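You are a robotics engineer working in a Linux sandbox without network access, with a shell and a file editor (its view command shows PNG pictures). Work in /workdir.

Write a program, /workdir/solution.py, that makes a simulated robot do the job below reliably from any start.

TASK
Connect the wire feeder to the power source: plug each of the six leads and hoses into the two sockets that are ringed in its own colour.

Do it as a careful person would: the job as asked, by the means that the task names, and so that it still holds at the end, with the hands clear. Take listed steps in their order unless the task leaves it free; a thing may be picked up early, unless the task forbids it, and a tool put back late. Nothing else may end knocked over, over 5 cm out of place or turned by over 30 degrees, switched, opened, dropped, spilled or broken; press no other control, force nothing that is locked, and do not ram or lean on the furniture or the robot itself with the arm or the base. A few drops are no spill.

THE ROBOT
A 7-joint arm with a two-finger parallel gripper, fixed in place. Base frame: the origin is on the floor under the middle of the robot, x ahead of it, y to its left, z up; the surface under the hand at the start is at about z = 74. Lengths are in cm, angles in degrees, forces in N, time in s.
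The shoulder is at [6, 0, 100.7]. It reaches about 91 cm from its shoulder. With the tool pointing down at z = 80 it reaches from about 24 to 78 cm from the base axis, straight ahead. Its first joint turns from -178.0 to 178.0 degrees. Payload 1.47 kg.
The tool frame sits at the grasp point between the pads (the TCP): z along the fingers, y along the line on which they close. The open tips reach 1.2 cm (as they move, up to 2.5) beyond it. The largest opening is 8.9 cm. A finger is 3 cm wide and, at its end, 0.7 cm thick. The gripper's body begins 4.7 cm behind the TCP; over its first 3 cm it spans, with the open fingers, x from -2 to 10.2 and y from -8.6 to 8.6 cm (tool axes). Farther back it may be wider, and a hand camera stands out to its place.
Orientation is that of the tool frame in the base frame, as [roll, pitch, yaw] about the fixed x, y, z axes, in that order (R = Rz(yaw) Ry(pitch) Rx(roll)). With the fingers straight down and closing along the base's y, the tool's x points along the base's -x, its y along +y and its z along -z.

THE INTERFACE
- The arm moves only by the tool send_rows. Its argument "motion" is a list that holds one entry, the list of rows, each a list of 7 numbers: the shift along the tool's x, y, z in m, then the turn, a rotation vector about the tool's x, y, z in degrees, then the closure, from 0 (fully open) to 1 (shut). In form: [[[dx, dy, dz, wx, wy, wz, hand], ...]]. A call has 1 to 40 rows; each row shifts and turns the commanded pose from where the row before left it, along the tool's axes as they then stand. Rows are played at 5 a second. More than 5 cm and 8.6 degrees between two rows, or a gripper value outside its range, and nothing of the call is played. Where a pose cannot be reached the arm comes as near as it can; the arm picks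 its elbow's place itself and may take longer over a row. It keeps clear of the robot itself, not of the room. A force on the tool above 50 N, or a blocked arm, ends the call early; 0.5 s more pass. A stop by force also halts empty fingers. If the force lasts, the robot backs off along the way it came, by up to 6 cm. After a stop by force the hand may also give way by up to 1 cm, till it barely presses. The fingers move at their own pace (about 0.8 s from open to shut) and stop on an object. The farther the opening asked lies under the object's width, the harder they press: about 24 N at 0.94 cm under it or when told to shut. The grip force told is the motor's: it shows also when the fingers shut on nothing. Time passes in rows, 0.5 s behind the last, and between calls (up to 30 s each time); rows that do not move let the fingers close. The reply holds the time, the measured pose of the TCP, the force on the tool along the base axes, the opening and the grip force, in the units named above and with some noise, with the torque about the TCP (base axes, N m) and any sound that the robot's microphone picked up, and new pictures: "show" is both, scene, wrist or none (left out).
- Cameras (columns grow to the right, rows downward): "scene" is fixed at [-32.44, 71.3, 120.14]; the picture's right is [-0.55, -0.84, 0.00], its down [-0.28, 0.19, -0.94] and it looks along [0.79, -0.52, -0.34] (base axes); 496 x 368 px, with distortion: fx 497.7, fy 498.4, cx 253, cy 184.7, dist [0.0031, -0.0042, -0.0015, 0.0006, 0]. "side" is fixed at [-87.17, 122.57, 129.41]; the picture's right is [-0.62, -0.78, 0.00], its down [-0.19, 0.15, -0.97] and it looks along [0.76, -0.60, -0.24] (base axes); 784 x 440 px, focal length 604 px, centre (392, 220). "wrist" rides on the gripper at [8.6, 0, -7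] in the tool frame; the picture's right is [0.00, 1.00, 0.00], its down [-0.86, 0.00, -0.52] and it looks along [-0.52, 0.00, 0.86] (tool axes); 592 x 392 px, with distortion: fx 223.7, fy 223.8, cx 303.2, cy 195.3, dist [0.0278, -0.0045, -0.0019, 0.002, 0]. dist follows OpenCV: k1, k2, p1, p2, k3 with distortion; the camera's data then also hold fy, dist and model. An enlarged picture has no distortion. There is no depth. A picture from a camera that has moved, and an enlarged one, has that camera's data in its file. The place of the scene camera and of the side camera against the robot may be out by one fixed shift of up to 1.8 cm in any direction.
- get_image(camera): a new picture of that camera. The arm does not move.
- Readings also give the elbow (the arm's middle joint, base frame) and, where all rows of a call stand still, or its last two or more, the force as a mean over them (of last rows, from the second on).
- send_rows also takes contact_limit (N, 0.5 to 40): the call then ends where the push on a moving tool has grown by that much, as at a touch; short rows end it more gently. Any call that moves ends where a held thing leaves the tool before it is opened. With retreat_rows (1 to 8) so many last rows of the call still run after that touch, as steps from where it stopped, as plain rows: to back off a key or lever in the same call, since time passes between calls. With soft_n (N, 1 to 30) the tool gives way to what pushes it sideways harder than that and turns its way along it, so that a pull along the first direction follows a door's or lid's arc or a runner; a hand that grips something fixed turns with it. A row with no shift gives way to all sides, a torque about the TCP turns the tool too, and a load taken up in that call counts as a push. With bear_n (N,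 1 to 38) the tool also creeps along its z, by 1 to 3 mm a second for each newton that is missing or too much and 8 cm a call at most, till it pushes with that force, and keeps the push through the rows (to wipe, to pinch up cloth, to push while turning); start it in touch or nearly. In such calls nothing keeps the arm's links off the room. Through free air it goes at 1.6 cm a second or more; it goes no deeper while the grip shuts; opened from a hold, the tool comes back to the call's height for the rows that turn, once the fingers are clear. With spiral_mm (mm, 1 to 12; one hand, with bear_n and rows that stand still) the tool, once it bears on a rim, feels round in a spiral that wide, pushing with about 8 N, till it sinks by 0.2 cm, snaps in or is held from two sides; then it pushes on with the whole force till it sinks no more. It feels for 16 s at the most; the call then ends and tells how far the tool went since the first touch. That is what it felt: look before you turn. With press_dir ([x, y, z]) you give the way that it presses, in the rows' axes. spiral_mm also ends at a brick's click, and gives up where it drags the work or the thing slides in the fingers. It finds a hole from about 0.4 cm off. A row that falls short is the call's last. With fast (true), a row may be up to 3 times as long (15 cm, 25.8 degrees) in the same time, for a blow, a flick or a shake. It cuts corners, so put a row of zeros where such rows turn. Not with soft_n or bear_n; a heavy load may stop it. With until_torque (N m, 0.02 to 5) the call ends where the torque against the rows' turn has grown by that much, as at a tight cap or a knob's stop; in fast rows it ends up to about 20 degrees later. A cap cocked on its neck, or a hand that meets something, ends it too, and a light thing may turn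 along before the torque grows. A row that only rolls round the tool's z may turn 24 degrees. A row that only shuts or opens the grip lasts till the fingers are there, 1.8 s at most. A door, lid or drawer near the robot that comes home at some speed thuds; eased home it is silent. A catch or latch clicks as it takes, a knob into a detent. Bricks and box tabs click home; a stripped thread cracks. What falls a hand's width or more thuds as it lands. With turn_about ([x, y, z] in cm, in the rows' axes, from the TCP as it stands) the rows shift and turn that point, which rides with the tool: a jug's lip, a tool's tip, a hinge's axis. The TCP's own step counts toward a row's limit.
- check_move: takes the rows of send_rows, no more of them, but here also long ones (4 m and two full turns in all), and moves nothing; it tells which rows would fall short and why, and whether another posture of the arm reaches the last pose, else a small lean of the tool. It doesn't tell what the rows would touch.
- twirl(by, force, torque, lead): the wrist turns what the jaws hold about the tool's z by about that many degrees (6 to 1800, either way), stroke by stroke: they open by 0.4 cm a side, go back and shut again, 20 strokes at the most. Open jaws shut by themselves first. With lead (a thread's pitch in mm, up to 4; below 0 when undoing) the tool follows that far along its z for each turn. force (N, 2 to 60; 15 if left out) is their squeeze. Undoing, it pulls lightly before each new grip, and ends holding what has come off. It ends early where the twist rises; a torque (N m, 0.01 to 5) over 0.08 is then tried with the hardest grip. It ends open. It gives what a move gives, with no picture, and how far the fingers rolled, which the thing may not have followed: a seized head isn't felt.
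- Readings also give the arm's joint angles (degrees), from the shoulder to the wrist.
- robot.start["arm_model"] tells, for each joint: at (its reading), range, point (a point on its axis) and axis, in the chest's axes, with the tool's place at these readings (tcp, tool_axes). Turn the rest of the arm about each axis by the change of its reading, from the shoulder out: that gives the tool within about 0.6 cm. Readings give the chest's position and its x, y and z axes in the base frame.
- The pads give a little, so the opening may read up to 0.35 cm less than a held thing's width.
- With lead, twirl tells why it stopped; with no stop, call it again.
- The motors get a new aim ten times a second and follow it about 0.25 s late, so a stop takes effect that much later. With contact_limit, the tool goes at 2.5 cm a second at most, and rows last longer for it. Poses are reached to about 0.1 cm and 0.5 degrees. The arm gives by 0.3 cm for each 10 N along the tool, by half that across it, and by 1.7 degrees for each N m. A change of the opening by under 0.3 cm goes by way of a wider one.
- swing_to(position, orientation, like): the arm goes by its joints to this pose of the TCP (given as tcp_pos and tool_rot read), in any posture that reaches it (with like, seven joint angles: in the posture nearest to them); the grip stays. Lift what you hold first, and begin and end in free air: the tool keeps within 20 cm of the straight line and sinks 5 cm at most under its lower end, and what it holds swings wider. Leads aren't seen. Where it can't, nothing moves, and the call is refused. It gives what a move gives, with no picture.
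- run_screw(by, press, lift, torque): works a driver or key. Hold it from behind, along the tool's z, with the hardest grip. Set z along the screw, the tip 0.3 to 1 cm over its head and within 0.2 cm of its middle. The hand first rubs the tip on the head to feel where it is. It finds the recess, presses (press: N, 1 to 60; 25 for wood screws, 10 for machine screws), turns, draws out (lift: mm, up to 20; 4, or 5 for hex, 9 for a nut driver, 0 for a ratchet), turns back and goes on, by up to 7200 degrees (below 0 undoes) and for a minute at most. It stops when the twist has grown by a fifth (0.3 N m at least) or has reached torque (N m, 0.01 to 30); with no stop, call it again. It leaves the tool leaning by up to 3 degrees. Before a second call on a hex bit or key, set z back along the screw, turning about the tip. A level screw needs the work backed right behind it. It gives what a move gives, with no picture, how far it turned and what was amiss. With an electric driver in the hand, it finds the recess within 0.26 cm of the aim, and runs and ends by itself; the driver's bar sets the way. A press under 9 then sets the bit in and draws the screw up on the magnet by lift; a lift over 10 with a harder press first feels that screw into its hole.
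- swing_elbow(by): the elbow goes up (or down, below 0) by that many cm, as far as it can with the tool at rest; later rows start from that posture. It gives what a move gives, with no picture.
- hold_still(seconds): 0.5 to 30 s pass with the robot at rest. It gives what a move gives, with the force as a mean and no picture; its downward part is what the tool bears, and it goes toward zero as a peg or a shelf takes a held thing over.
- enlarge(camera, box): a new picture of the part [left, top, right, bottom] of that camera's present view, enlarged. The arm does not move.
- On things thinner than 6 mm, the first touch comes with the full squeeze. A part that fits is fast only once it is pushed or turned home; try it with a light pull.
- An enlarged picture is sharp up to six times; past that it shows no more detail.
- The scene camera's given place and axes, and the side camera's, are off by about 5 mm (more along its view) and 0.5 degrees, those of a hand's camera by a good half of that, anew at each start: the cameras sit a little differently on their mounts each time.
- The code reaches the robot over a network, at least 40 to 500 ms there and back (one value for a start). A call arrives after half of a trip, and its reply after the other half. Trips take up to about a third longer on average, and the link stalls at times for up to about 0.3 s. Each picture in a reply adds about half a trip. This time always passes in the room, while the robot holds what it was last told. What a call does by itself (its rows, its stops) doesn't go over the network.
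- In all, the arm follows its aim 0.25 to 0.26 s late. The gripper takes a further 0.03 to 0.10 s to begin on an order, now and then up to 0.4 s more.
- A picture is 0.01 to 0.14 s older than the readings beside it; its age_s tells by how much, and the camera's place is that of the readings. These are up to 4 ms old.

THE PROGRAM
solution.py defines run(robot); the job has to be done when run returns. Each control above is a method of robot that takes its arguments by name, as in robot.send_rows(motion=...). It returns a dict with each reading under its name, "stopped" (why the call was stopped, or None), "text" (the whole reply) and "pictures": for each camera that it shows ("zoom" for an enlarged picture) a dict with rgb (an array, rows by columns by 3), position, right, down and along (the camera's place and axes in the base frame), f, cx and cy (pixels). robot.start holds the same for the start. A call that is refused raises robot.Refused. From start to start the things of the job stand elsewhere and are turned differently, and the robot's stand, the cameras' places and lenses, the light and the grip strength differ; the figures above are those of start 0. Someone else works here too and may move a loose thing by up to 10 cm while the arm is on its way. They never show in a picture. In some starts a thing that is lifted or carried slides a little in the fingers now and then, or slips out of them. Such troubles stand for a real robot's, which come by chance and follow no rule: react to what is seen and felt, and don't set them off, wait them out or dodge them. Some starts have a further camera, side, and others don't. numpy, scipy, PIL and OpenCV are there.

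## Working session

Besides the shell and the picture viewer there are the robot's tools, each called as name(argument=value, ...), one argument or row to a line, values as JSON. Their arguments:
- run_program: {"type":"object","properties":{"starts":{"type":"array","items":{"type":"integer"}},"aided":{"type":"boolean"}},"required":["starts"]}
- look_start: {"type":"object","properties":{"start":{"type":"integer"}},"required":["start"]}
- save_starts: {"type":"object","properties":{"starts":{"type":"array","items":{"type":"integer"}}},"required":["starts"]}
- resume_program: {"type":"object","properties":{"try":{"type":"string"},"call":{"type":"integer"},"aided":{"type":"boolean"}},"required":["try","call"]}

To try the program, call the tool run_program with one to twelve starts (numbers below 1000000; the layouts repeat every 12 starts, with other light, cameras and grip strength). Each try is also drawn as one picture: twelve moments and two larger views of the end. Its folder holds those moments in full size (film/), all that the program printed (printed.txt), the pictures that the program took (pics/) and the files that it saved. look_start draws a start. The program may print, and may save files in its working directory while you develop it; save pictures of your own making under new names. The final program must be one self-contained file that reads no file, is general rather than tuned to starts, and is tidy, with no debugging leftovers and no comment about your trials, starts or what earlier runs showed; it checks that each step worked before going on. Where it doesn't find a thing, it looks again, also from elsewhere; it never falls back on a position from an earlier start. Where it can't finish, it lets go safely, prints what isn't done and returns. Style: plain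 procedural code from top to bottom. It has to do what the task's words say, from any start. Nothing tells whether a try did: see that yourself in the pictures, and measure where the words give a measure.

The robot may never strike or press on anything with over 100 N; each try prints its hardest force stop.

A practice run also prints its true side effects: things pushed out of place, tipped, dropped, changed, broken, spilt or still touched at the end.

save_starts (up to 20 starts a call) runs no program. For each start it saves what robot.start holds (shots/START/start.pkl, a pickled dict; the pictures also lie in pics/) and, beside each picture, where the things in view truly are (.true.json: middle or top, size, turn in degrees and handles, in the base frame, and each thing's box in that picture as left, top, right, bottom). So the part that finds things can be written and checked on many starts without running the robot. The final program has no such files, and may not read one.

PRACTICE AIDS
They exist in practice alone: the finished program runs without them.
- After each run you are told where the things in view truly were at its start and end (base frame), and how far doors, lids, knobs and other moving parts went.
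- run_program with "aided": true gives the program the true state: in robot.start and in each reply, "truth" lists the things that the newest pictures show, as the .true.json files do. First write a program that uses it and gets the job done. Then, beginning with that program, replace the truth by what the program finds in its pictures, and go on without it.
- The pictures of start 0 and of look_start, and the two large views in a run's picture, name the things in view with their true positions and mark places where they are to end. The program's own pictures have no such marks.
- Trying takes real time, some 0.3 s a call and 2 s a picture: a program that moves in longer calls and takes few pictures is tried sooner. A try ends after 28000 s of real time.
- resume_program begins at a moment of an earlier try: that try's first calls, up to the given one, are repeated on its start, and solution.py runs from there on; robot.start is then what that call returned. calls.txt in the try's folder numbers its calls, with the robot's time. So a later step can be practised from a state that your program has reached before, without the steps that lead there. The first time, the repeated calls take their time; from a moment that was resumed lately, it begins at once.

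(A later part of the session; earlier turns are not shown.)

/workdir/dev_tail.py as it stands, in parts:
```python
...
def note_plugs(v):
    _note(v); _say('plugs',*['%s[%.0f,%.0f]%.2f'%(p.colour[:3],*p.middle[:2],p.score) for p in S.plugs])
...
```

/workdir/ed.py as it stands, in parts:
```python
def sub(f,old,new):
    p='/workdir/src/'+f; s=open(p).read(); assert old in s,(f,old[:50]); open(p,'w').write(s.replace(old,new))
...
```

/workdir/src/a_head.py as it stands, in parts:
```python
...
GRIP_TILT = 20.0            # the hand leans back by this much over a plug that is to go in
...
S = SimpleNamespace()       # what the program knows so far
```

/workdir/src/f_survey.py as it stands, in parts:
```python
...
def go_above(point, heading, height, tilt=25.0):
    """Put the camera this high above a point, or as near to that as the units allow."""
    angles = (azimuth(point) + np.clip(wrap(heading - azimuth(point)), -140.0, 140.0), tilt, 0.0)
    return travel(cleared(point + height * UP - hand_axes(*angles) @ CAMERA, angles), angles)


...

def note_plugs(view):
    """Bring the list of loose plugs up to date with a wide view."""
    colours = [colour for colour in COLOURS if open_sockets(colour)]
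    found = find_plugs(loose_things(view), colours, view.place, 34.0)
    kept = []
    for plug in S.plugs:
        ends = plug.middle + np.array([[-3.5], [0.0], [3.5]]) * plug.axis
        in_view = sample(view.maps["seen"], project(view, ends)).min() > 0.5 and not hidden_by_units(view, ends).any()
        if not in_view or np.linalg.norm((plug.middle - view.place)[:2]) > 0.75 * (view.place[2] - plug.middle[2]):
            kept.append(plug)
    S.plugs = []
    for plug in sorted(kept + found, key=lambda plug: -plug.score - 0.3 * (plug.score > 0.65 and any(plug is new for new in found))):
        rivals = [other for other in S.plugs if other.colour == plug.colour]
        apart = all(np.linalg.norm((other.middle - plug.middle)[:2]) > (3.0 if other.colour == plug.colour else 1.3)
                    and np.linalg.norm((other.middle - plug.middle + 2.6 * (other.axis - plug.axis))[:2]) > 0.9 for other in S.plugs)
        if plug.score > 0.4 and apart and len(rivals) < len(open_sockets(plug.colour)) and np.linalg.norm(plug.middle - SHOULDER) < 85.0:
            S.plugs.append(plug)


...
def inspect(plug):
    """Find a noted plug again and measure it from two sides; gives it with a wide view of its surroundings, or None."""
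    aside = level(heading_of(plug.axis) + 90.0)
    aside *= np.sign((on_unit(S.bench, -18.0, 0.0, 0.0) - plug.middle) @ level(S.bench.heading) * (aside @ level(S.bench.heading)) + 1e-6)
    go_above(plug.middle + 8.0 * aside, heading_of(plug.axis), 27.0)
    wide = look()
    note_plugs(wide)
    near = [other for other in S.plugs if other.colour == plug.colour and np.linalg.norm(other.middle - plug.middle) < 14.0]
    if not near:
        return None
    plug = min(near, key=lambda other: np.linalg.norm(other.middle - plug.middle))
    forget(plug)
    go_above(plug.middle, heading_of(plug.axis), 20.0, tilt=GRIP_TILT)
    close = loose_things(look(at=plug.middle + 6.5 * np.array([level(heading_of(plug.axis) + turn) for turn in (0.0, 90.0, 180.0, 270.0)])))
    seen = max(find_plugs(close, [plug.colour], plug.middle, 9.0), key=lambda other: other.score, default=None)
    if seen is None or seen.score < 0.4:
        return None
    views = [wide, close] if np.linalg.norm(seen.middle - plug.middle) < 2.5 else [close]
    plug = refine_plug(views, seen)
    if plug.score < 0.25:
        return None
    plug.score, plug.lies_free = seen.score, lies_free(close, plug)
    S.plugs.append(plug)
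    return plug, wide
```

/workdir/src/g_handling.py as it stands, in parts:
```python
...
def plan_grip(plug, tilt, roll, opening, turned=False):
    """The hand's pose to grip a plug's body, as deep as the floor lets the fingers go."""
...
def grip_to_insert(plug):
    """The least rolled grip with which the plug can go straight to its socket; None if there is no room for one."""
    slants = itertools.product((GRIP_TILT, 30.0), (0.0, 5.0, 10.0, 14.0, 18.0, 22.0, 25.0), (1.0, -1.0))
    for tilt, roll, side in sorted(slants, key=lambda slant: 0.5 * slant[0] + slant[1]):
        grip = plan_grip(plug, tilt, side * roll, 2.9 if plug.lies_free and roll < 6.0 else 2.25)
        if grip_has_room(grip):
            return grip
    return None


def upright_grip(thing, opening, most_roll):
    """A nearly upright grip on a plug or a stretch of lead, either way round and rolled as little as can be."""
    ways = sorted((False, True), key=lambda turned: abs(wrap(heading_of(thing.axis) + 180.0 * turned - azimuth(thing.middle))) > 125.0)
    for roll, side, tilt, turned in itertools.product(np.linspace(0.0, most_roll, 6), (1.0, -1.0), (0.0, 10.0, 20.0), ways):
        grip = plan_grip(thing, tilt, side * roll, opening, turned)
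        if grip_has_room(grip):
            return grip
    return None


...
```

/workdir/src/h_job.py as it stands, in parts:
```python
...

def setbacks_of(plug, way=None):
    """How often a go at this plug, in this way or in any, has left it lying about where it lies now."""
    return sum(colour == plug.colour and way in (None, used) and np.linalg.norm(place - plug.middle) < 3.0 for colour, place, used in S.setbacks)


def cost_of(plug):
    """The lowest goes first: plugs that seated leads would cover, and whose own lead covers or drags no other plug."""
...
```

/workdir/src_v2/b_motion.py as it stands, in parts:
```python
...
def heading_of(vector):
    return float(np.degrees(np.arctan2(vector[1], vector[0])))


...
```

```bash
cd /workdir && cat src/d_units.py src/e_plugs.py
```

```text
# ---------------------------------------------------------------- the units

def on_unit(unit, depth, left, height):
    """Points given by their depth behind the panel and their place left of and above the socket row's middle."""
    depth, left, height = (np.asarray(v, float)[..., None] for v in (depth, left, height))
    return unit.middle + depth * level(unit.heading) + left * level(unit.heading + 90.0) + height * UP


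def in_unit(unit, points):
    """Depth behind the panel, place to the left and height over the table of these points."""
    offset = points - unit.middle
    return offset @ level(unit.heading), offset @ level(unit.heading + 90.0), offset[..., 2] + SOCKET_HEIGHT


def room_from_units(points, seated_plugs=False):
    """The distance of each point from the nearer unit, and if asked from the plugs that stand out of it."""
    room = np.full(points.shape[:-1], 100.0)
    for unit in S.units:
        depth, left, height = in_unit(unit, points)
        boxes = [(0.0, LEDGE_DEPTH, 0.0, LEDGE_HALF_WIDTH, LEDGE_HEIGHT), (LEDGE_DEPTH, LEDGE_DEPTH + CASE_DEPTH, 0.0, CASE_HALF_WIDTH, CASE_HEIGHT)]
        if seated_plugs:
            boxes += [(-SEATED_LENGTH, 0.0, socket_left(unit, colour), BODY_RADIUS, SOCKET_HEIGHT + BODY_RADIUS) for colour in unit.filled]
        for front, back, middle, half_width, top in boxes:
            gaps = np.stack([np.maximum(front - depth, depth - back), np.abs(left - middle) - half_width, height - top])
            room = np.minimum(room, np.linalg.norm(np.maximum(gaps, 0.0), axis=0) + np.minimum(gaps.max(axis=0), 0.0))
    return room


def hidden_by_units(view, points):
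    """Which of these points have a ledge between them and the camera."""
    sight = view.place - points
    hidden = np.zeros(points.shape[:-1], bool)
    for height in (LEDGE_HEIGHT, LEDGE_HEIGHT / 2.0):
        share = np.clip((S.table + height - 0.1 - points[..., 2:]) / sight[..., 2:], 0.0, 1.0)
        hidden |= room_from_units(points + share * sight) < 0.0
    return hidden


def socket_left(unit, colour):
    return SLOTS[unit.colours.index(colour)]


def socket_of(unit, colour):
    return on_unit(unit, 0.0, socket_left(unit, colour), 0.0)


def floor_under(points):
    """The height of the bench or ledge under each point."""
    floor = np.full(points.shape[:-1], S.table)
    for unit in S.units:
        depth, left, _ = in_unit(unit, points)
        floor[(depth > 0.0) & (np.abs(left) < LEDGE_HALF_WIDTH + 0.5)] = S.table + LEDGE_HEIGHT
    return floor


def ring_colours(view, unit):
    """How well each of the unit's six rings fits each colour in this view."""
    around = np.radians(np.arange(0, 360, 45))
    pixels = project(view, on_unit(unit, 0.0, SLOTS[:, None] + 1.2 * np.cos(around), 1.2 * np.sin(around)))
    fits = np.stack([sample(view.maps[name], pixels).mean(axis=1) for name in ("dark",) + COLOURS[1:]], axis=1)
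    fits[:, 0] *= 1.0 - fits[:, 1:].max(axis=1)
    return fits


def find_rows(view):
    """Rows of six rings of different colours on a light panel, with a score up to 1 for each."""
    blobs = []
    for colour in COLOURS[1:]:
        _, _, stats, middles = cv2.connectedComponentsWithStats((view.maps[colour] > 0.5).astype(np.uint8))
        for area, pixel in zip(stats[1:, cv2.CC_STAT_AREA], middles[1:]):
            point = at_height(view, pixel, S.table + SOCKET_HEIGHT)[0]
            size = area * (np.linalg.norm(point - view.place) / view.lens[0, 0]) ** 2
            if 1.0 < size < 40.0 and np.linalg.norm(point - SHOULDER) < 110.0:
                blobs.append(point)
    rows = []
    for first, second in itertools.combinations(blobs, 2):
        span = np.linalg.norm(second - first)
        steps = int(round(span / 5.0))
        if not 2 <= steps <= 5 or abs(span - 5.0 * steps) > 0.4 * steps:
            continue
        heading = heading_of(second - first) - 90.0
        if (first - view.place) @ level(heading) < 0.0:
            heading += 180.0
        for slot in range(6 - steps):
            middle = (first + second) / 2.0 - (SLOTS[slot] + 2.5 * steps) * level(heading + 90.0)
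            row = SimpleNamespace(middle=middle, heading=wrap(heading), colours=[], filled=set())
            bare = on_unit(row, 0.0, SLOTS[:, None] + [-2.5, 2.5, 0.0], [0.0, 0.0, -2.8])
            panel = sample(view.maps["panel"], project(view, bare)).mean(axis=1)
            if panel.mean() > 0.5:
                fits = ring_colours(view, row) * panel[:, None]
                row.score = fits[optimize.linear_sum_assignment(-fits)].mean()
                rows.append(row)
    return rows


def best_rows(rows):
    """The two best rows that stand apart, the left one first."""
    chosen = []
    for row in sorted(rows, key=lambda row: -row.score):
        if row.score > 0.55 and len(chosen) < 2 and all(np.linalg.norm(row.middle - other.middle) > 31.0 for other in chosen):
            chosen.append(row)
    return sorted(chosen, key=lambda row: -azimuth(row.middle))


def ring_middle(view, unit, slot):
    """The pixel of one ring's middle, from a circle fitted to its outline on the panel; None if it is not plainly seen."""
    middle = on_unit(unit, 0.0, SLOTS[slot], 0.0)
    if unit_vector(middle - view.place) @ level(unit.heading) < 0.35:
        return None
    image = view.rgb.astype(np.float32)
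    around = np.radians(np.arange(0, 360, 7.5))
    outward = np.c_[np.cos(around), np.sin(around)]
    offset = np.zeros(2)
    for reach in (0.75, 0.5, 0.3):
        radii = RING_RADIUS + np.linspace(-reach, reach, 31)
        flat = offset + outward[:, None] * radii[:, None]
        pixels = project(view, on_unit(unit, 0.0, SLOTS[slot] + flat[..., 0], flat[..., 1]))
        profiles = np.stack([sample(image[..., channel], pixels, np.nan) for channel in range(3)], axis=-1)
        if np.isnan(profiles).any():
            return None
        ring, panel = np.median(profiles[:, :3], axis=(0, 1)), np.median(profiles[:, -3:], axis=(0, 1))
        contrast = np.linalg.norm(ring - panel)
        if contrast < 35.0:
            return None
        inside = (profiles - panel) @ (ring - panel) / contrast ** 2
        plain = (np.abs(inside[:, 0] - 1.0) < 0.45) & (np.abs(inside[:, -1]) < 0.45)
        if plain.sum() < 20:
            return None
        inside = (inside - inside[:, -1:]) / np.maximum(inside[:, :1] - inside[:, -1:], 0.1)
        edge = (radii[0] + 2.0 * reach * np.clip(inside, 0.0, 1.0).mean(axis=1))[plain]
        fit = optimize.least_squares(lambda p: edge - outward[plain] @ p[:2] - p[2], [0.0, 0.0, RING_RADIUS],
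                                     loss="cauchy", f_scale=0.03)
        offset = offset + fit.x[:2]
    if np.sum(np.abs(fit.fun) < 0.05) < 34 or abs(fit.x[2] - RING_RADIUS) > 0.15:
        return None
    return project(view, on_unit(unit, 0.0, SLOTS[slot] + offset[0], offset[1]))


def measure_units(views):
    """Fit both units and the camera's mounting to the rings in these views; tells whether the fit is sound."""
    for _ in range(3):
        seen = [(view, index, slot, ring_middle(view, unit, slot))
                for view in views for index, unit in enumerate(S.units) for slot in range(6)]
        seen = [entry for entry in seen if entry[3] is not None]
        if not seen:
            return False

        def misfit(values):
            S.mount = values[:6].copy()
            for unit, (x, y, heading) in zip(S.units, values[7:].reshape(2, 3)):
                unit.middle, unit.heading = np.array([x, y, values[6]]), heading
            for view in views:
                remount(view, S.mount)
            errors = [project(view, on_unit(S.units[index], 0.0, SLOTS[slot], 0.0)) - pixel for view, index, slot, pixel in seen]
            return np.r_[np.ravel(errors), 0.3 * S.mount]

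        guess = np.r_[S.mount, S.units[0].middle[2], np.ravel([[*unit.middle[:2], unit.heading] for unit in S.units])]
        errors = misfit(optimize.least_squares(misfit, guess, loss="soft_l1", f_scale=0.3).x)[:-6]
    counts = [[sum(entry[0] is view and entry[1] == index for entry in seen) for view in views] for index in range(2)]
    return all(sum(count >= 3 for count in row) >= 2 for row in counts) and np.median(np.abs(errors)) < 0.4


# ---------------------------------------------------------------- finding plugs

def seated_plug(unit, colour, gap):
    """A plug as it sits in this unit's socket of its colour, with its body this far off the panel."""
    middle = socket_of(unit, colour) - (BODY_HALF_LENGTH + gap) * level(unit.heading)
    return SimpleNamespace(colour=colour, middle=middle, axis=level(unit.heading))


def loose_things(view):
    """Keep in the view's maps only what may be a loose lead: not the hand, the labels or the seated plugs."""
    position, axes = view.hand
    hidden = covered_by(view, [position + part @ axes.T for part in hand_parts(view.opening)[:10]], view.lens[0, 0] / 60.0)
    corners = np.array(list(itertools.product((-1.0, 1.0), repeat=3))).T
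    for unit in S.units:
        for colour, left in zip(unit.colours, SLOTS):
            label = on_unit(unit, 1.25 + 0.8 * corners[0], left + 2.3 * corners[1], LEDGE_HEIGHT - SOCKET_HEIGHT)
            for name in (colour, "brass"):
                view.maps[name][covered_by(view, [label], 1)] = 0.0
            if colour in unit.filled:
                hidden |= covered_by(view, [on_unit(unit, 2.5 * corners[0] - 2.5, left + corners[1], corners[2])], 1)
    for fit in view.maps.values():
        fit[hidden] = 0.0
    view.maps["seen"] = (~hidden).astype(np.float32)
    return view


def plan_of(view, around, half_size, height, scale):
    """The view's maps redrawn from above, for things at this height over the bench or a ledge."""
    steps = np.arange(-half_size * scale, half_size * scale + 1) / scale
    points = np.stack(np.broadcast_arrays(around[0] + steps[None, :], around[1] + steps[:, None], 0.0), axis=-1)
    points[..., 2] = floor_under(points) + height
    pixels = project(view, points).astype(np.float32)
    usable = ~hidden_by_units(view, points) & (np.linalg.norm((points - view.place)[..., :2], axis=-1) < 1.3 * (view.place[2] - points[..., 2]))
    blur = max(0.1, 0.4 * view.lens[0, 0] / (view.place[2] - S.table) / scale)
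    maps = {name: cv2.remap(cv2.GaussianBlur(fit, (0, 0), blur), pixels[..., 0], pixels[..., 1], cv2.INTER_LINEAR) * usable
            for name, fit in view.maps.items()}
    on_ledge = points[..., 2] > S.table + LEDGE_HEIGHT
    maps["bare"] = np.where(on_ledge, maps["seen"] - np.max([maps[colour] for colour in COLOURS[1:]], axis=0), maps["wood"])
    return points, maps


def find_plugs(view, colours, around, half_size):
    """Plugs of these colours that lie within half_size of a point, by matching their shape from above."""
    scale = 4
    points, maps = plan_of(view, around, half_size, BODY_RADIUS, scale)
    x, y = np.meshgrid(*[np.arange(-4 * scale, 4 * scale + 1) / scale] * 2)
    headings = np.arange(0.0, 360.0, 12.0)
    scores = {colour: [] for colour in colours}
    for heading in headings:
        along, across = x * level(heading)[0] + y * level(heading)[1], np.abs(y * level(heading)[0] - x * level(heading)[1])

        def mean_in(name, rear, front, inner, outer):
            zone = ((along >= rear) & (along <= front) & (across >= inner) & (across <= outer)).astype(np.float32)
            return cv2.filter2D(maps[name], -1, zone / zone.sum(), borderType=cv2.BORDER_CONSTANT)

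        pin = np.minimum(1.3 * (mean_in("brass", 2.0, 3.1, 0.0, 0.35) - 0.7 * mean_in("brass", 2.2, 3.4, 0.9, 1.4)), 1.0)
        boot = np.minimum(1.3 * mean_in("black", -2.8, -2.0, 0.0, 0.35), 1.0)
        for colour in colours:
            body = mean_in(colour, -1.6, 1.6, 0.0, 0.75) - 0.5 * mean_in(colour, -1.8, 2.6, 1.2, 1.8)
            scores[colour].append(ramp(body, 0.3, 0.95) * (0.4 + 0.35 * pin + 0.25 * boot if colour != "black" else 0.15 + 0.7 * pin + 0.15 * boot))
    plugs = []
    on_bench = ramp(cv2.blur(maps["bare"], (8 * scale + 1, 8 * scale + 1)), 0.05, 0.2)
    for colour in colours:
        best, turn = on_bench * np.max(scores[colour], axis=0), np.argmax(scores[colour], axis=0)
        for _ in range(4):
            cell = np.unravel_index(np.argmax(best), best.shape)
            if best[cell] > 0.25:
                plugs.append(SimpleNamespace(colour=colour, middle=points[cell].copy(), axis=level(headings[turn[cell]]), score=float(best[cell])))
            best[np.linalg.norm((points - points[cell])[..., :2], axis=-1) < 1.7] = 0.0
    return plugs


def find_lead(view, colour):
    """Stretches of this colour's lead that lie with room for a finger on either side."""
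    scale = 5
    points, maps = plan_of(view, view.place, 26.0, 0.4, scale)
    x, y = np.meshgrid(*[np.arange(-3 * scale, 3 * scale + 1) / scale] * 2)
    headings = np.arange(0.0, 180.0, 10.0)
    scores = []
    for heading in headings:
        along, across = np.abs(x * level(heading)[0] + y * level(heading)[1]), np.abs(y * level(heading)[0] - x * level(heading)[1])
        lead, beside = (along <= 1.6) & (across <= 0.2), (along <= 1.6) & (across >= 0.7) & (across <= 1.5)
        scores.append(ramp(cv2.filter2D(maps[colour], -1, lead / lead.sum()), 0.2, 0.85)
                      * ramp(cv2.filter2D(maps["bare"], -1, beside / beside.sum()), 0.55, 0.95))
    best, turn = np.max(scores, axis=0), np.argmax(scores, axis=0)
    stretches = []
    while best.max() > 0.5 and len(stretches) < 150:
        cell = np.unravel_index(np.argmax(best), best.shape)
        stretches.append(SimpleNamespace(middle=points[cell] + (BODY_RADIUS - 0.4) * UP, axis=level(headings[turn[cell]]), score=float(best[cell])))
        best[np.linalg.norm((points - points[cell])[..., :2], axis=-1) < 0.9] = 0.0
    return stretches


def outline_fit(view, fit, middle, axis, half_length, radius, ends, widths, sides=True):
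    """How sharply a map falls off across the outline of a cylinder; ends tells which of its ends count."""
    pixels = []
    for grow in np.r_[-widths, widths]:
        sight = middle - view.place
        side = unit_vector(np.cross(axis, sight))
        away = np.cross(side, axis)
        spread = (radius + grow) / np.sqrt(1.0 - (radius / (sight @ away)) ** 2)
        along = np.linspace(-0.85, 0.85, 9)[:, None] * half_length * axis
        points = [middle + along + spread * side, middle + along - spread * side] if sides else []
        around = np.radians(np.linspace(-60.0, 60.0, 8))[:, None]
        for end in ends:
            face = middle + end * (half_length + grow) * axis
            outward = -np.sign(end * (face - view.place) @ axis) * away
            points.append(face + 0.9 * radius * (np.sin(around) * side + np.cos(around) * outward))
        pixels.append(np.vstack(points))
    values = sample(fit, project(view, np.array(pixels)))
    return values[:len(widths)].mean() - values[len(widths):].mean()


def plug_fit(views, plug, widths):
    """How well the outlines of a plug's body and pin agree with the views, up to 1."""
    half_pin = PIN_LENGTH[plug.colour] / 2.0
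    pin = plug.middle + (BODY_HALF_LENGTH + half_pin) * plug.axis
    return np.mean([0.7 * outline_fit(view, view.maps[plug.colour], plug.middle, plug.axis, BODY_HALF_LENGTH, BODY_RADIUS, (-1, 1), widths)
                    + 0.3 * outline_fit(view, view.maps["brass"], pin, plug.axis, half_pin, PIN_RADIUS[plug.colour], (1,), widths)
                    for view in views])


def refine_plug(views, plug):
    """The lying plug's place and heading that agree best with views from two sides."""
    def posed(values):
        return SimpleNamespace(colour=plug.colour, middle=plug.middle + values[:3], axis=level(heading_of(plug.axis) + 20.0 * values[3]))

    values = np.zeros(4)
    for widths, size in ((np.array([0.12, 0.35]), 0.4), (np.array([0.04, 0.1, 0.18]), 0.12)):
        result = optimize.minimize(lambda v: 0.02 * v[2] ** 2 - plug_fit(views, posed(v), widths), values, method="Nelder-Mead",
                                   options=dict(initial_simplex=values + np.vstack([np.zeros(4), size * np.eye(4)]), xatol=0.01, fatol=0.002))
        values = result.x
    found = posed(values)
    found.middle[2] += np.clip(floor_under(found.middle[None])[0] + BODY_RADIUS - found.middle[2], -0.5, 0.5)
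    found.score = -float(result.fun)
    return found


def plug_outlines(view, plug, spin):
    """The outlines of a plug's body and pin in a view, as convex polygons."""
    side = unit_vector(np.cross(UP, plug.axis))
    end, corner = BODY_HALF_LENGTH, BODY_RADIUS / np.cos(np.pi / 8.0)
    tip, pin = end + PIN_LENGTH[plug.colour], PIN_RADIUS[plug.colour]
    outlines = []
    for count, sections in ((8, ((-end, corner - CHAMFER), (CHAMFER - end, corner), (end - CHAMFER, corner), (end, corner - CHAMFER))),
                            (24, ((end, pin), (tip - CHAMFER, pin), (tip, pin - CHAMFER)))):
        around = spin + (np.arange(count)[:, None] + 0.5) * 2.0 * np.pi / count
        spokes = np.cos(around) * side + np.sin(around) * np.cross(plug.axis, side)
        pixels = project(view, np.vstack([plug.middle + along * plug.axis + radius * spokes for along, radius in sections]))
        outlines.append(pixels[cv2.convexHull(pixels.astype(np.float32), returnPoints=False)[:, 0]])
    return outlines


def normals_of(outline):
    return unit_vector((np.roll(outline, -1, axis=0) - outline)[:, ::-1] * [1.0, -1.0])


def outside_of(outline, pixels):
    """How far each pixel lies outside a convex polygon."""
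    return np.max(np.sum((pixels[:, None] - outline) * normals_of(outline), axis=-1), axis=1)


def edges_near(image, outline, reach):
    """For points all round an outline, the nearest strong edge within reach pixels, and its strength."""
    lengths = np.r_[0.0, np.cumsum(np.linalg.norm(np.roll(outline, -1, axis=0) - outline, axis=1))]
    marks = np.arange(0.0, lengths[-1], 3.0)
    sides = np.searchsorted(lengths, marks, side="right") - 1
    normals = normals_of(outline)[sides]
    points = outline[sides] + (marks - lengths[sides])[:, None] * normals[:, ::-1] * [-1.0, 1.0]
    offsets = np.arange(-reach, reach + 0.1, 0.25)
    inner, outer = (np.stack([sample(image[..., channel], points[:, None] + (offsets + way)[:, None] * normals[:, None], np.nan)
                              for channel in range(3)], axis=-1) for way in (-1.0, 1.0))
    steps = np.nan_to_num(np.linalg.norm(outer - inner, axis=-1))
    best = np.argmax(steps * np.exp(-0.5 * (offsets / reach) ** 2), axis=1)
    return points + offsets[best, None] * normals, steps[np.arange(len(best)), best]


def fit_held_plug(view, colour, middle, lean, spin):
    """From a guess, the held plug's middle in the tool frame, its lean from the tool's x and the share of its outline that fits."""
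    position, axes = view.hand
    image = cv2.GaussianBlur(np.sqrt(view.rgb.astype(np.float32) / 255.0), (0, 0), 0.8)
    priors = np.array([3.0, 10.0, 3.0, 100.0, 30.0, 10.0])    # for the shifts, the lean, the sideways slant and the spin

    def posed(values):
        axis = unit_vector(np.array([np.cos(np.radians(lean) + values[3]), values[4], np.sin(np.radians(lean) + values[3])]))
        return SimpleNamespace(colour=colour, middle=position + axes @ (middle + values[:3]), axis=axes @ axis)

    def misfit(values):
        outlines = plug_outlines(view, posed(values), spin + values[5])
        return np.r_[outside_of(outlines[0], edges[0]), outside_of(outlines[1], edges[1]), priors * values]

    slides = np.arange(-1.5, 1.51, 0.1)[:, None] * np.array([np.cos(np.radians(lean)), 0.0, np.sin(np.radians(lean)), 0.0, 0.0, 0.0])
    values = max(slides, key=lambda slide: plug_fit([view], posed(slide), np.array([0.06, 0.2])))
    for reach in np.array([0.25, 0.18, 0.12, 0.07, 0.045, 0.045]) * view.lens[0, 0] / 12.0:
        outlines = plug_outlines(view, posed(values), spin + values[5])
        found = [edges_near(image, outline, reach) for outline in outlines]
        edges = [pixels[(strength > 0.04) & (outside_of(other, pixels) > 3.0)] for (pixels, strength), other in zip(found, outlines[::-1])]
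        for _ in range(3):
            errors = misfit(values)
            slopes = np.stack([(misfit(values + 1e-3 * way) - errors) / 1e-3 for way in np.eye(6)], axis=1)
            weights = np.r_[1.0 / np.hypot(1.0, errors[:-6] / max(0.6, reach / 4.0)), np.ones(6)]
            values = values - np.linalg.lstsq(slopes * weights[:, None], errors * weights, rcond=None)[0]
    share = np.sum(np.exp(-(misfit(values)[:-6] / 0.8) ** 2)) / sum(len(pixels) for pixels, _ in found)
    return middle + values[:3] * [1.0, 0.0, 1.0], lean + float(np.degrees(values[3])), float(share)


def seat_gap(view, unit, colour):
    """How far the plug in this socket stands off the panel; None if there is no plug of its colour."""
    gaps = np.arange(-0.3, 1.65, 0.05)
    seats = [seated_plug(unit, colour, gap) for gap in gaps]
    fits = [outline_fit(view, view.maps[colour], seat.middle, seat.axis, BODY_HALF_LENGTH, BODY_RADIUS, (-1,), np.array([0.08, 0.2]), sides=False)
            for seat in seats]
    seat = seats[int(np.argmax(fits))]
    body = seat.middle + np.linspace(-1.4, 1.0, 9)[:, None, None] * seat.axis + np.array([[-0.6], [0.0], [0.6]]) * np.cross(UP, seat.axis)
    present = max(fits) > 0.15 and sample(view.maps[colour] - view.maps["wood"], project(view, body)).mean() > 0.25
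    return float(gaps[np.argmax(fits)]) if present else None
```

```bash
cd /workdir && cat build.py; cat s.sh c.sh pf.sh; ls; ls tries 2>/dev/null | tail -20
```

```text
import glob,sys
src=''.join(open(f).read() for f in sorted(glob.glob('/workdir/src/*.py')))
if len(sys.argv)<2 or sys.argv[1]!='final':
    import re
    names=set(re.findall(r'^def (\w+)',src,re.M))
    W=[n for n in 'find_units search_units survey inspect take_hold put_down insert push_home feel_home regrip_and_push draw_in reseat fetch_by_body holds_fast connect fetch_by_lead work_on check_sockets reset_posture look_for_lead recover'.split() if n in names]
    Q=[n for n in 'measure_units refine_plug grip_to_insert hemmed_in grip_on_lead free_spot socket_gaps measure_hold gap_left'.split() if n in names]
    src+='\n_WRAP=%r;_QUIET=%r\n'%(W,Q)+open('/workdir/dev_tail.py').read()
    for extra in sys.argv[1:]: src+=open(extra).read()
open('/workdir/solution.py','w').write(src); compile(src,'s','exec')
#!/bin/bash
# summary of a run: one line per work_on
awk '{sub(/^ +/,"")} /> work_on/{printf "\n%d %s %s %s:",NR,$3,$4,$7; next}
/^VIEW/{v=$2}
/= grip_to_insert <pos/{match($0,/angles=\([^)]*\)/); split(substr($0,RSTART+8,RLENGTH-9),a," "); printf " v%s t%d r%d",v,a[2],a[3]}
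/^< (connect|fetch_by_body|fetch_by_lead) /{printf " %s=%s%s",$2,$3,$4}
/< push_home False/{printf " PUSHFAIL"} /< feel_home/{printf " feel=%s",$3} /> regrip/{printf " REGRIP"} /measure_hold False/{printf " BADHOLD(v%s)",v}
/holds_fast False/{printf " LOOSE"} /> reset_post/{printf " RESET"} /> survey/{printf "\n%d SURVEY v%s",NR,v} /> draw_in/{printf "\n%d DRAW %s",NR,$3} /> reseat/{printf " RESEAT"}
/= socket_gaps/{$1="";$2=""; printf "\n  gaps v%s%s",v,$0} /passed its limit|blocked/{printf " FORCESTOP@%d",NR} /left the tool|thud|pop|crack/{printf " SOUND@%d",NR} /Traceback|Error/{printf "\n%s",$0} END{print ""}' runs/$1/out.txt | sed 's/<//g; s/>:/:/; s/connect=pluggedin/OK/' | awk '/:( v[0-9]+ t20 r0) OK$/{printf "%s ",substr($2,1,3); next} {print ""; printf "%s ",$0} END{print ""}' | grep -v '^ *$'
#!/bin/bash
sed -n "$2" runs/$1/out.txt | sed 's/  */ /g; s/J \[[^]]*\]//; s/stopped in row//; s/the force on the tool changed.*got//; s/<unit[^>]*>//; s/send_ //' | cut -c1-${3:-150}
#!/bin/bash
grep -B7 -A12 '< push_home False' runs/$1/out.txt | grep '\.c\|hold <\|> insert' | sed 's/  */ /g; s/J \[[^]]*\]//; s/stopped in row//; s/the force on the tool changed.*got//; s/; the commanded.*one//; s/send_ //' | cut -c1-${2:-190}
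build.py
c.sh
collect_tail.py
dev.py
dev_tail.py
ed.py
exp1.py
geo.py
lib0.py
mont.py
pf.sh
pics
runs
s.sh
shots
solution.py
src
src_v2
start0
t1.py
t10.py
t11.py
t12.py
t13.py
t14.py
t15.py
t2.py
t3.py
t4.py
t5.py
t6.py
t7.py
t8.py
t9.py
v
vv.py
```

```bash
cd /workdir && cat > p.py <<'EOF'
from ed import *
sub('g_handling.py','''    """The least rolled grip with which the plug can go straight to its socket; None if there is no room for one."""
    slants = itertools.product((GRIP_TILT, 30.0), (0.0, 5.0, 10.0, 14.0, 18.0, 22.0, 25.0), (1.0, -1.0))
    for tilt, roll, side in sorted(slants, key=lambda slant: 0.5 * slant[0] + slant[1]):
        grip = plan_grip(plug, tilt, side * roll, 2.9 if plug.lies_free and roll < 6.0 else 2.25)
''','''    """A full grip with which the plug can go straight to its socket; None if there is no room for one."""
    for tilt, roll in itertools.product((GRIP_TILT, 30.0), (0.0, 5.0, -5.0)):
        grip = plan_grip(plug, tilt, roll, 2.9 if plug.lies_free else 2.25)
''')
sub('g_handling.py','(1.0, -1.0), (0.0, 10.0, 20.0), ways)','(1.0, -1.0), (0.0, 10.0, 20.0, 30.0), ways)')
sub('f_survey.py','''    kept = []
    for plug in S.plugs:
''','''    for plug in found:
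        plug.score -= 0.2 * setbacks_of(plug, inspect)
    kept = []
    for plug in S.plugs:
''')
sub('f_survey.py','go_above(plug.middle + 8.0 * aside, heading_of(plug.axis), 27.0)','go_above(plug.middle + 8.0 * aside - 4.0 * plug.axis, heading_of(plug.axis), 27.0)')
s='''def setbacks_of(plug, way=None):
    """How often a go at this plug, in this way or in any, has left it lying about where it lies now."""
    return sum(colour == plug.colour and way in (None, used) and np.linalg.norm(place - plug.middle) < 3.0 for colour, place, used in S.setbacks)


'''
sub('h_job.py',s,'')
sub('f_survey.py','def note_plugs(view):',s+'def note_plugs(view):')
EOF
cat ed.py; python3 p.py && python3 build.py && cat dev_tail.py
```

```text
def sub(f,old,new):
    p='/workdir/src/'+f; s=open(p).read(); assert old in s,(f,old[:50]); open(p,'w').write(s.replace(old,new))
def between(f,a,b,new):
    p='/workdir/src/'+f; s=open(p).read(); i=s.index(a); j=s.index(b,i) if b else len(s); open(p,'w').write(s[:i]+new+s[j:])


# ======== dev instrumentation
import pickle as _pk, time as _t, traceback as _tb
_OUT=open('out.txt','w'); _LOG=[]; _N=[0]; _D=[0]; _TRUTH=[None]
def _f(x):
    if isinstance(x,np.ndarray): return str(np.round(x,2).tolist()).replace(' ','') if x.size<10 else 'arr'
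    if isinstance(x,(float,np.floating)): return '%.2f'%x
    if isinstance(x,SimpleNamespace):
        if hasattr(x,'rgb'): return 'view%s'%getattr(x,'n','')
        if hasattr(x,'axis'): return '<%s %s h%.0f p%.0f s%.2f>'%(x.colour,_f(x.middle),heading_of(x.axis),np.degrees(np.arcsin(x.axis[2])),getattr(x,'score',0))
        if hasattr(x,'filled'): return '<unit %s h%.1f s%.2f>'%(_f(x.middle),x.heading,x.score)
        return '<'+' '.join(k+'='+_f(v) for k,v in vars(x).items() if k!='lift')+'>'
    if isinstance(x,(list,tuple)): return '('+' '.join(map(_f,x))+')'
    if isinstance(x,dict): return ' '.join(k[:3]+':'+_f(v) for k,v in x.items())
    return str(x)
def _say(*a): _OUT.write(' '*_D[0]+' '.join(x if isinstance(x,str) else _f(x) for x in a)+'\n'); _OUT.flush()
def _wrap(name,args=True):
    f=globals()[name]
    def g(*a,**k):
        _say('>',name,*(a if args else ())); _D[0]+=1
        try: r=f(*a,**k)
        finally: _D[0]-=1
        if r is not None: _say('<',name,r)
        return r
    g.nm=name; globals()[name]=g
def _quiet(name):
    f=globals()[name]
    def g(*a,**k):
        r=f(*a,**k); _say('=',name,r); return r
    g.nm=name; globals()[name]=g
for _n in _WRAP: _wrap(_n)
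for _n in _QUIET: _quiet(_n)
class _Robot:
    def __init__(s,r): s._r=r; s.start=r.start; s.Refused=r.Refused
    def __getattr__(s,n):
        def g(**k):
            r=getattr(s._r,n)(**k); _N[0]+=1
            if r.get('truth'): _TRUTH[0]=r['truth']
            if 'tcp_pos' in r:
                extra=[l for l in r['text'].split('\n') if 'heard' in l or 'short' in l or 'spiral' in l or 'sank' in l]
                _say('.c%d'%_N[0],'t%.0f'%r['clock'],n[:5],str(len(k['motion'][0])) if 'motion' in k else '',','.join(x[:7] for x in k if x!='motion'),np.array(r['tcp_pos']),np.round(hand_angles(Rotation.from_euler('xyz',r['tool_rot'],degrees=True).as_matrix())),'F',np.array(r['wrist_force']),'w',r['width'],'J',np.round(r['joint angles']).astype(int),('STOP '+str(r['stopped'])) if r['stopped'] else '',*extra)
            return r
        return g
_look=look
def look(at=None):
    v=_look(at); v.n=len(_LOG)
    state=dict(units=[dict(vars(u),filled=set(u.filled)) for u in S.units],mount=S.mount.copy(),table=S.table,bench=dict(vars(S.bench)),plugs=[dict(vars(p)) for p in S.plugs],setbacks=[(c,p,None) for c,p,_ in S.setbacks],closure=S.closure,position=S.position,axes=S.axes)
    _LOG.append(dict(view={k:(x if k!='rgb' else cv2.imencode('.png',x)[1]) for k,x in vars(v).items() if k!='maps'},truth=_TRUTH[0],call=_N[0],state=state))
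    _say('VIEW',str(v.n),'call',str(_N[0])); return v
_mh=measure_hold
def measure_hold(h):
    r=_mh(h); _say('hold',h); return r
_note=note_plugs
def note_plugs(v):
    _note(v); _say('plugs',*['%s[%.0f,%.0f]%.2f'%(p.colour[:3],*p.middle[:2],p.score) for p in S.plugs])
_run=run
def run(robot):
    t0=_t.time()
    try: _run(_Robot(robot))
    except Exception: _say(_tb.format_exc()); print(_tb.format_exc()[-600:])
    _pk.dump(_LOG,open('log.pkl','wb')); print('real %.0f s, clock %.0f, setbacks %s'%(_t.time()-t0,S.reply['clock'],[c[:3]+':'+getattr(w,'nm',w.__name__) for c,_,w in S.setbacks]))
```

run_program(
  starts=[8,9,10,11,12,13],
  aided=true,
)

```text
start 8: the program ran to its end; ended at 463 s after 242 calls; force stops 0; side effects: none; picture: runs/017_start8/film.png
truly, at the start (base frame, cm): black weld lead middle [45.5, -17.4, 74.4]; black plug middle [43.5, 15.8, 74.9], turned 4.0 degrees; black plug middle [47.6, -50.7, 74.9], turned 4.0 degrees; green gas hose middle [49.7, 0.9, 74.4]; green plug middle [50.8, 34.0, 74.9], turned -2.0 degrees; green plug middle [48.6, -32.3, 74.9], turned -2.0 degrees; blue water hose middle [58.2, -14.6, 74.5]; blue plug middle [52.0, 18.0, 74.9], turned 7.0 degrees; blue plug middle [64.4, -47.2, 74.9], turned 11.0 degrees; red water hose middle [55.7, 2.5, 74.5]; red plug middle [55.0, 35.7, 74.9], turned -1.0 degrees; red plug middle [54.7, -30.5, 74.9], turned -4.0 degrees; yellow motor lead middle [58.7, -11.8, 74.4]; yellow plug middle [59.9, 21.2, 74.9], turned -4.0 degrees; yellow plug middle [57.3, -44.8, 74.9], turned -3.0 degrees; purple sensor lead middle [62.5, 4.2, 74.4]
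truly, at the end (base frame, cm): black weld lead middle [55.0, 5.6, 76.6]; black plug middle [68.5, 26.8, 78.8], turned -86.0 degrees; black plug middle [70.3, -15.5, 78.7], turned 81.0 degrees; green gas hose middle [53.9, 5.8, 76.0]; green plug middle [68.8, 21.8, 78.7], turned -86.0 degrees; green plug middle [71.0, -10.6, 78.8], turned 82.0 degrees; blue water hose middle [55.9, -6.6, 76.0]; blue plug middle [69.1, 16.8, 78.7], turned -85.0 degrees; blue plug middle [68.1, -30.3, 78.8], turned 81.0 degrees; red water hose middle [54.8, -0.5, 75.9]; red plug middle [69.5, 11.9, 78.8], turned -86.0 degrees; red plug middle [69.5, -20.4, 78.8], turned 81.0 degrees; yellow motor lead middle [55.9, -12.5, 75.8]; yellow plug middle [69.7, 6.9, 78.8], turned -86.0 degrees; yellow plug middle [67.2, -35.3, 78.7], turned 84.0 degrees; purple sensor lead middle [55.5, -9.4, 76.1]
real 1013 s, clock 463, setbacks ['pur:fetch_by_body']

start 9: the program ran to its end; ended at 501 s after 270 calls; force stops 0; side effects: none; picture: runs/017_start9/film.png
truly, at the start (base frame, cm): black weld lead middle [39.4, -18.1, 74.4]; black plug middle [39.5, 15.2, 74.9], turned 0.0 degrees; black plug middle [39.4, -51.4, 74.9], turned 0.0 degrees; green gas hose middle [43.3, -5.3, 74.4]; green plug middle [44.4, 27.9, 74.9], turned -4.0 degrees; green plug middle [42.5, -38.5, 74.9], turned -2.0 degrees; blue water hose middle [50.8, -24.4, 74.5]; blue plug middle [60.5, -28.9, 74.9], turned 172.0 degrees; blue plug middle [46.5, -50.9, 74.9], turned 1.0 degrees; red water hose middle [57.9, -2.3, 74.7]; red plug middle [51.4, 30.0, 74.9], turned 4.0 degrees; red plug middle [60.6, -34.5, 74.9], turned -13.0 degrees; yellow motor lead middle [49.3, -19.8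, 74.6]; yellow plug middle [44.3, -25.1, 75.2], turned -161.0 degrees; yellow plug middle [52.1, -45.4, 74.9], turned -2.0 degrees; purple sensor lead middle [57.0, -6.5, 74.4]
truly, at the end (base frame, cm): black weld lead middle [48.9, -1.5, 76.6]; black plug middle [59.5, 21.7, 78.7], turned -76.0 degrees; black plug middle [66.4, -20.8, 78.8], turned 92.0 degrees; green gas hose middle [47.6, -1.8, 76.0]; green plug middle [60.5, 16.9, 78.7], turned -77.0 degrees; green plug middle [66.1, -15.8, 78.7], turned 92.0 degrees; blue water hose middle [51.9, -13.4, 76.0]; blue plug middle [61.6, 12.0, 78.7], turned -76.0 degrees; blue plug middle [66.6, -35.7, 78.7], turned 91.0 degrees; red water hose middle [49.0, -9.6, 75.9]; red plug middle [62.8, 7.1, 78.7], turned -78.0 degrees; red plug middle [66.4, -25.7, 78.8], turned 92.0 degrees; yellow motor lead middle [51.3, -20.5, 76.5]; yellow plug middle [63.8, 2.2, 78.8], turned -78.0 degrees; yellow plug middle [66.7, -40.7, 78.8], turned -89.0 degrees; purple sensor lead middle [50.4, -15.0, 76.0]
real 1093 s, clock 501, setbacks ['pur:fetch_by_body', 'pur:fetch_by_lead', 'bla:inspect']

start 10: the program ran to its end; ended at 577 s after 293 calls; force stops 0; side effects: none; picture: runs/017_start10/film.png
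truly, at the start (base frame, cm): black weld lead middle [44.5, -12.8, 74.4]; black plug middle [43.5, 20.5, 74.9], turned 2.0 degrees; black plug middle [46.0, -46.1, 74.9], turned 5.0 degrees; green gas hose middle [47.2, -4.3, 74.4]; green plug middle [47.6, 29.0, 74.9], turned -1.0 degrees; green plug middle [47.2, -37.4, 74.9], turned 2.0 degrees; blue water hose middle [51.0, -16.6, 74.4]; blue plug middle [51.7, 16.5, 74.9], turned -1.0 degrees; blue plug middle [50.3, -49.8, 74.9], turned -1.0 degrees; red water hose middle [57.8, 4.2, 74.4]; red plug middle [62.0, 37.2, 74.9], turned -7.0 degrees; red plug middle [53.6, -28.7, 74.9], turned -7.0 degrees; yellow motor lead middle [67.5, -13.9, 74.4]; yellow plug middle [69.1, 19.1, 74.9], turned -3.0 degrees; yellow plug middle [65.9, -47.0, 74.9], turned -3.0 degrees; purple sensor lead middle [60.9, -16.2, 74.4]
truly, at the end (base frame, cm): black weld lead middle [56.5, -1.4, 76.5]; black plug middle [71.9, 20.6, 78.8], turned -88.0 degrees; black plug middle [67.7, -23.9, 78.7], turned 90.0 degrees; green gas hose middle [54.2, -1.0, 76.1]; green plug middle [72.0, 15.6, 78.7], turned -88.0 degrees; green plug middle [67.5, -18.9, 78.7], turned 91.0 degrees; blue water hose middle [58.6, -14.0, 76.6]; blue plug middle [72.1, 10.5, 78.7], turned -87.0 degrees; blue plug middle [67.7, -38.9, 78.8], turned 90.0 degrees; red water hose middle [54.7, -9.9, 75.8]; red plug middle [72.2, 5.6, 78.8], turned -89.0 degrees; red plug middle [67.6, -28.9, 78.7], turned 90.0 degrees; yellow motor lead middle [57.1, -21.8, 75.8]; yellow plug middle [72.3, 0.6, 78.7], turned -88.0 degrees; yellow plug middle [67.7, -43.9, 78.8], turned 90.0 degrees; purple sensor lead middle [56.0, -22.4, 75.6]
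real 1136 s, clock 577, setbacks ['yel:fetch_by_body', 'yel:fetch_by_lead', 'yel:fetch_by_body']

start 11: the program ran to its end; ended at 576 s after 258 calls; force stops 0; side effects: none; picture: runs/017_start11/film.png
truly, at the start (base frame, cm): black weld lead middle [37.0, 22.9, 74.4]; black plug middle [13.3, 46.4, 74.9], turned 47.0 degrees; black plug middle [60.3, -0.9, 74.9], turned 44.0 degrees; green gas hose middle [25.7, 38.0, 74.4]; green plug middle [1.2, 60.4, 74.9], turned 47.0 degrees; green plug middle [49.7, 15.0, 74.9], turned 47.0 degrees; blue water hose middle [42.3, 26.5, 74.8]; blue plug middle [13.8, 43.0, 75.0], turned 156.0 degrees; blue plug middle [66.7, 4.4, 74.9], turned 143.0 degrees; red water hose middle [34.2, 34.0, 74.5]; red plug middle [12.7, 58.5, 74.9], turned 29.0 degrees; red plug middle [57.7, 11.1, 74.9], turned 40.0 degrees; yellow motor lead middle [42.7, 38.1, 74.4]; yellow plug middle [19.9, 62.1, 74.9], turned 44.0 degrees; yellow plug middle [65.5, 14.1, 74.9], turned 44.0 degrees; purple sensor lead middle [37.3, 50.8, 74.4]
truly, at the end (base frame, cm): black weld lead middle [31.8, 45.7, 76.9]; black plug middle [24.2, 69.0, 78.8], turned -48.0 degrees; black plug middle [58.3, 42.2, 78.7], turned 135.0 degrees; green gas hose middle [30.8, 43.7, 76.1]; green plug middle [27.4, 65.2, 78.7], turned -48.0 degrees; green plug middle [54.7, 45.6, 78.8], turned 135.0 degrees; blue water hose middle [42.9, 38.1, 76.3]; blue plug middle [30.8, 61.4, 78.8], turned -140.0 degrees; blue plug middle [68.8, 31.5, 78.7], turned -147.0 degrees; red water hose middle [37.2, 39.4, 76.1]; red plug middle [34.1, 57.7, 78.7], turned -48.0 degrees; red plug middle [61.8, 38.6, 78.8], turned 134.0 degrees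; yellow motor lead middle [45.5, 31.8, 75.7]; yellow plug middle [37.3, 53.9, 78.7], turned -48.0 degrees; yellow plug middle [72.3, 27.9, 78.7], turned 134.0 degrees; purple sensor lead middle [40.0, 36.3, 75.6]
real 1144 s, clock 576, setbacks ['pur:fetch_by_body', 'pur:fetch_by_lead']

start 12: the program ran to its end; ended at 511 s after 260 calls; force stops 0; side effects: none; picture: runs/017_start12/film.png
truly, at the start (base frame, cm): black weld lead middle [37.1, 7.2, 74.5]; black plug middle [30.6, 39.7, 75.0], turned 16.0 degrees; black plug middle [38.5, -25.9, 74.9], turned -3.0 degrees; green gas hose middle [33.6, 17.1, 74.4]; green plug middle [33.3, 50.3, 74.9], turned 0.0 degrees; green plug middle [35.6, -15.8, 74.9], turned 14.0 degrees; blue water hose middle [45.8, -4.5, 74.5]; blue plug middle [40.2, 27.8, 74.9], turned -1.0 degrees; blue plug middle [52.7, -36.7, 74.9], turned 9.0 degrees; red water hose middle [44.1, 17.7, 74.5]; red plug middle [45.4, 50.9, 74.9], turned -1.0 degrees; red plug middle [44.2, -15.3, 74.9], turned 9.0 degrees; yellow motor lead middle [47.5, 7.3, 74.4]; yellow plug middle [46.6, 40.2, 74.9], turned 1.0 degrees; yellow plug middle [48.0, -25.6, 74.9], turned 5.0 degrees; purple sensor lead middle [50.7, 19.9, 74.4]
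truly, at the end (base frame, cm): black weld lead middle [41.5, 20.4, 76.5]; black plug middle [55.5, 42.8, 78.8], turned -90.0 degrees; black plug middle [53.7, -1.9, 78.7], turned 93.0 degrees; green gas hose middle [38.9, 20.1, 76.4]; green plug middle [55.4, 37.9, 78.7], turned -91.0 degrees; green plug middle [53.4, 3.0, 78.8], turned 93.0 degrees; blue water hose middle [44.0, 7.0, 76.5]; blue plug middle [55.3, 32.8, 78.8], turned -90.0 degrees; blue plug middle [54.4, -16.9, 78.8], turned 92.0 degrees; red water hose middle [39.7, 12.8, 75.8]; red plug middle [55.3, 27.9, 78.8], turned -91.0 degrees; red plug middle [53.9, -6.9, 78.7], turned 92.0 degrees; yellow motor lead middle [42.4, 1.9, 76.3]; yellow plug middle [55.1, 22.9, 78.8], turned -91.0 degrees; yellow plug middle [54.5, -21.9, 78.8], turned 92.0 degrees; purple sensor lead middle [41.9, 7.9, 76.0]
real 1095 s, clock 511, setbacks ['pur:fetch_by_body', 'bla:fetch_by_lead']

start 13: the program ran to its end; ended at 1297 s after 563 calls; force stops 1, the hardest at 57 N; side effects: none; picture: runs/017_start13/film.png
truly, at the start (base frame, cm): black weld lead middle [41.2, 20.7, 74.8]; black plug middle [22.5, 48.2, 75.0], turned 35.0 degrees; black plug middle [62.9, -4.3, 74.9], turned 48.0 degrees; green gas hose middle [25.7, 45.9, 77.5]; green plug middle [2.8, 48.5, 74.9], turned 54.0 degrees; green plug middle [29.7, 68.8, 83.7], turned -166.0 degrees; blue water hose middle [42.1, 23.4, 74.4]; blue plug middle [17.6, 45.8, 74.9], turned 48.0 degrees; blue plug middle [66.5, 0.8, 74.9], turned 47.0 degrees; red water hose middle [35.6, 35.9, 74.4]; red plug middle [12.1, 59.4, 74.9], turned 48.0 degrees; red plug middle [58.8, 12.1, 74.9], turned 45.0 degrees; yellow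 motor lead middle [49.0, 29.7, 74.4]; yellow plug middle [23.9, 51.3, 74.9], turned 49.0 degrees; yellow plug middle [74.1, 8.2, 74.9], turned 49.0 degrees; purple sensor lead middle [38.9, 43.3, 74.4]
truly, at the end (base frame, cm): black weld lead middle [32.1, 37.6, 76.6]; black plug middle [26.1, 62.6, 78.8], turned -98.0 degrees; black plug middle [57.1, 32.8, 78.8], turned -149.0 degrees; green gas hose middle [34.8, 39.7, 77.3]; green plug middle [29.6, 59.1, 78.7], turned -45.0 degrees; green plug middle [53.3, 36.1, 78.8], turned 137.0 degrees; blue water hose middle [42.1, 30.4, 76.8]; blue plug middle [33.2, 55.6, 78.8], turned -44.0 degrees; blue plug middle [68.2, 22.8, 78.8], turned 137.0 degrees; red water hose middle [40.6, 28.1, 75.9]; red plug middle [36.8, 52.1, 78.7], turned -44.0 degrees; red plug middle [60.8, 29.4, 78.8], turned 138.0 degrees; yellow motor lead middle [46.0, 25.7, 76.0]; yellow plug middle [40.3, 48.6, 78.8], turned -44.0 degrees; yellow plug middle [71.8, 19.3, 78.7], turned 138.0 degrees; purple sensor lead middle [42.4, 25.7, 75.7]
real 2701 s, clock 1297, setbacks ['gre:inspect', 'gre:fetch_by_body', 'pur:fetch_by_body', 'gre:inspect', 'blu:fetch_by_lead', 'blu:fetch_by_lead', 'blu:fetch_by_lead', 'bla:fetch_by_lead', 'gre:fetch_by_body', 'bla:fetch_by_lead', 'blu:inspect', 'bla:insert', 'blu:insert', 'bla:insert', 'bla:inspect', 'blu:survey', 'bla:survey', 'bla:insert', 'blu:inspect', 'bla:survey', 'bla:survey', 'bla:survey', 'blu:inspect', 'blu:survey']
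```

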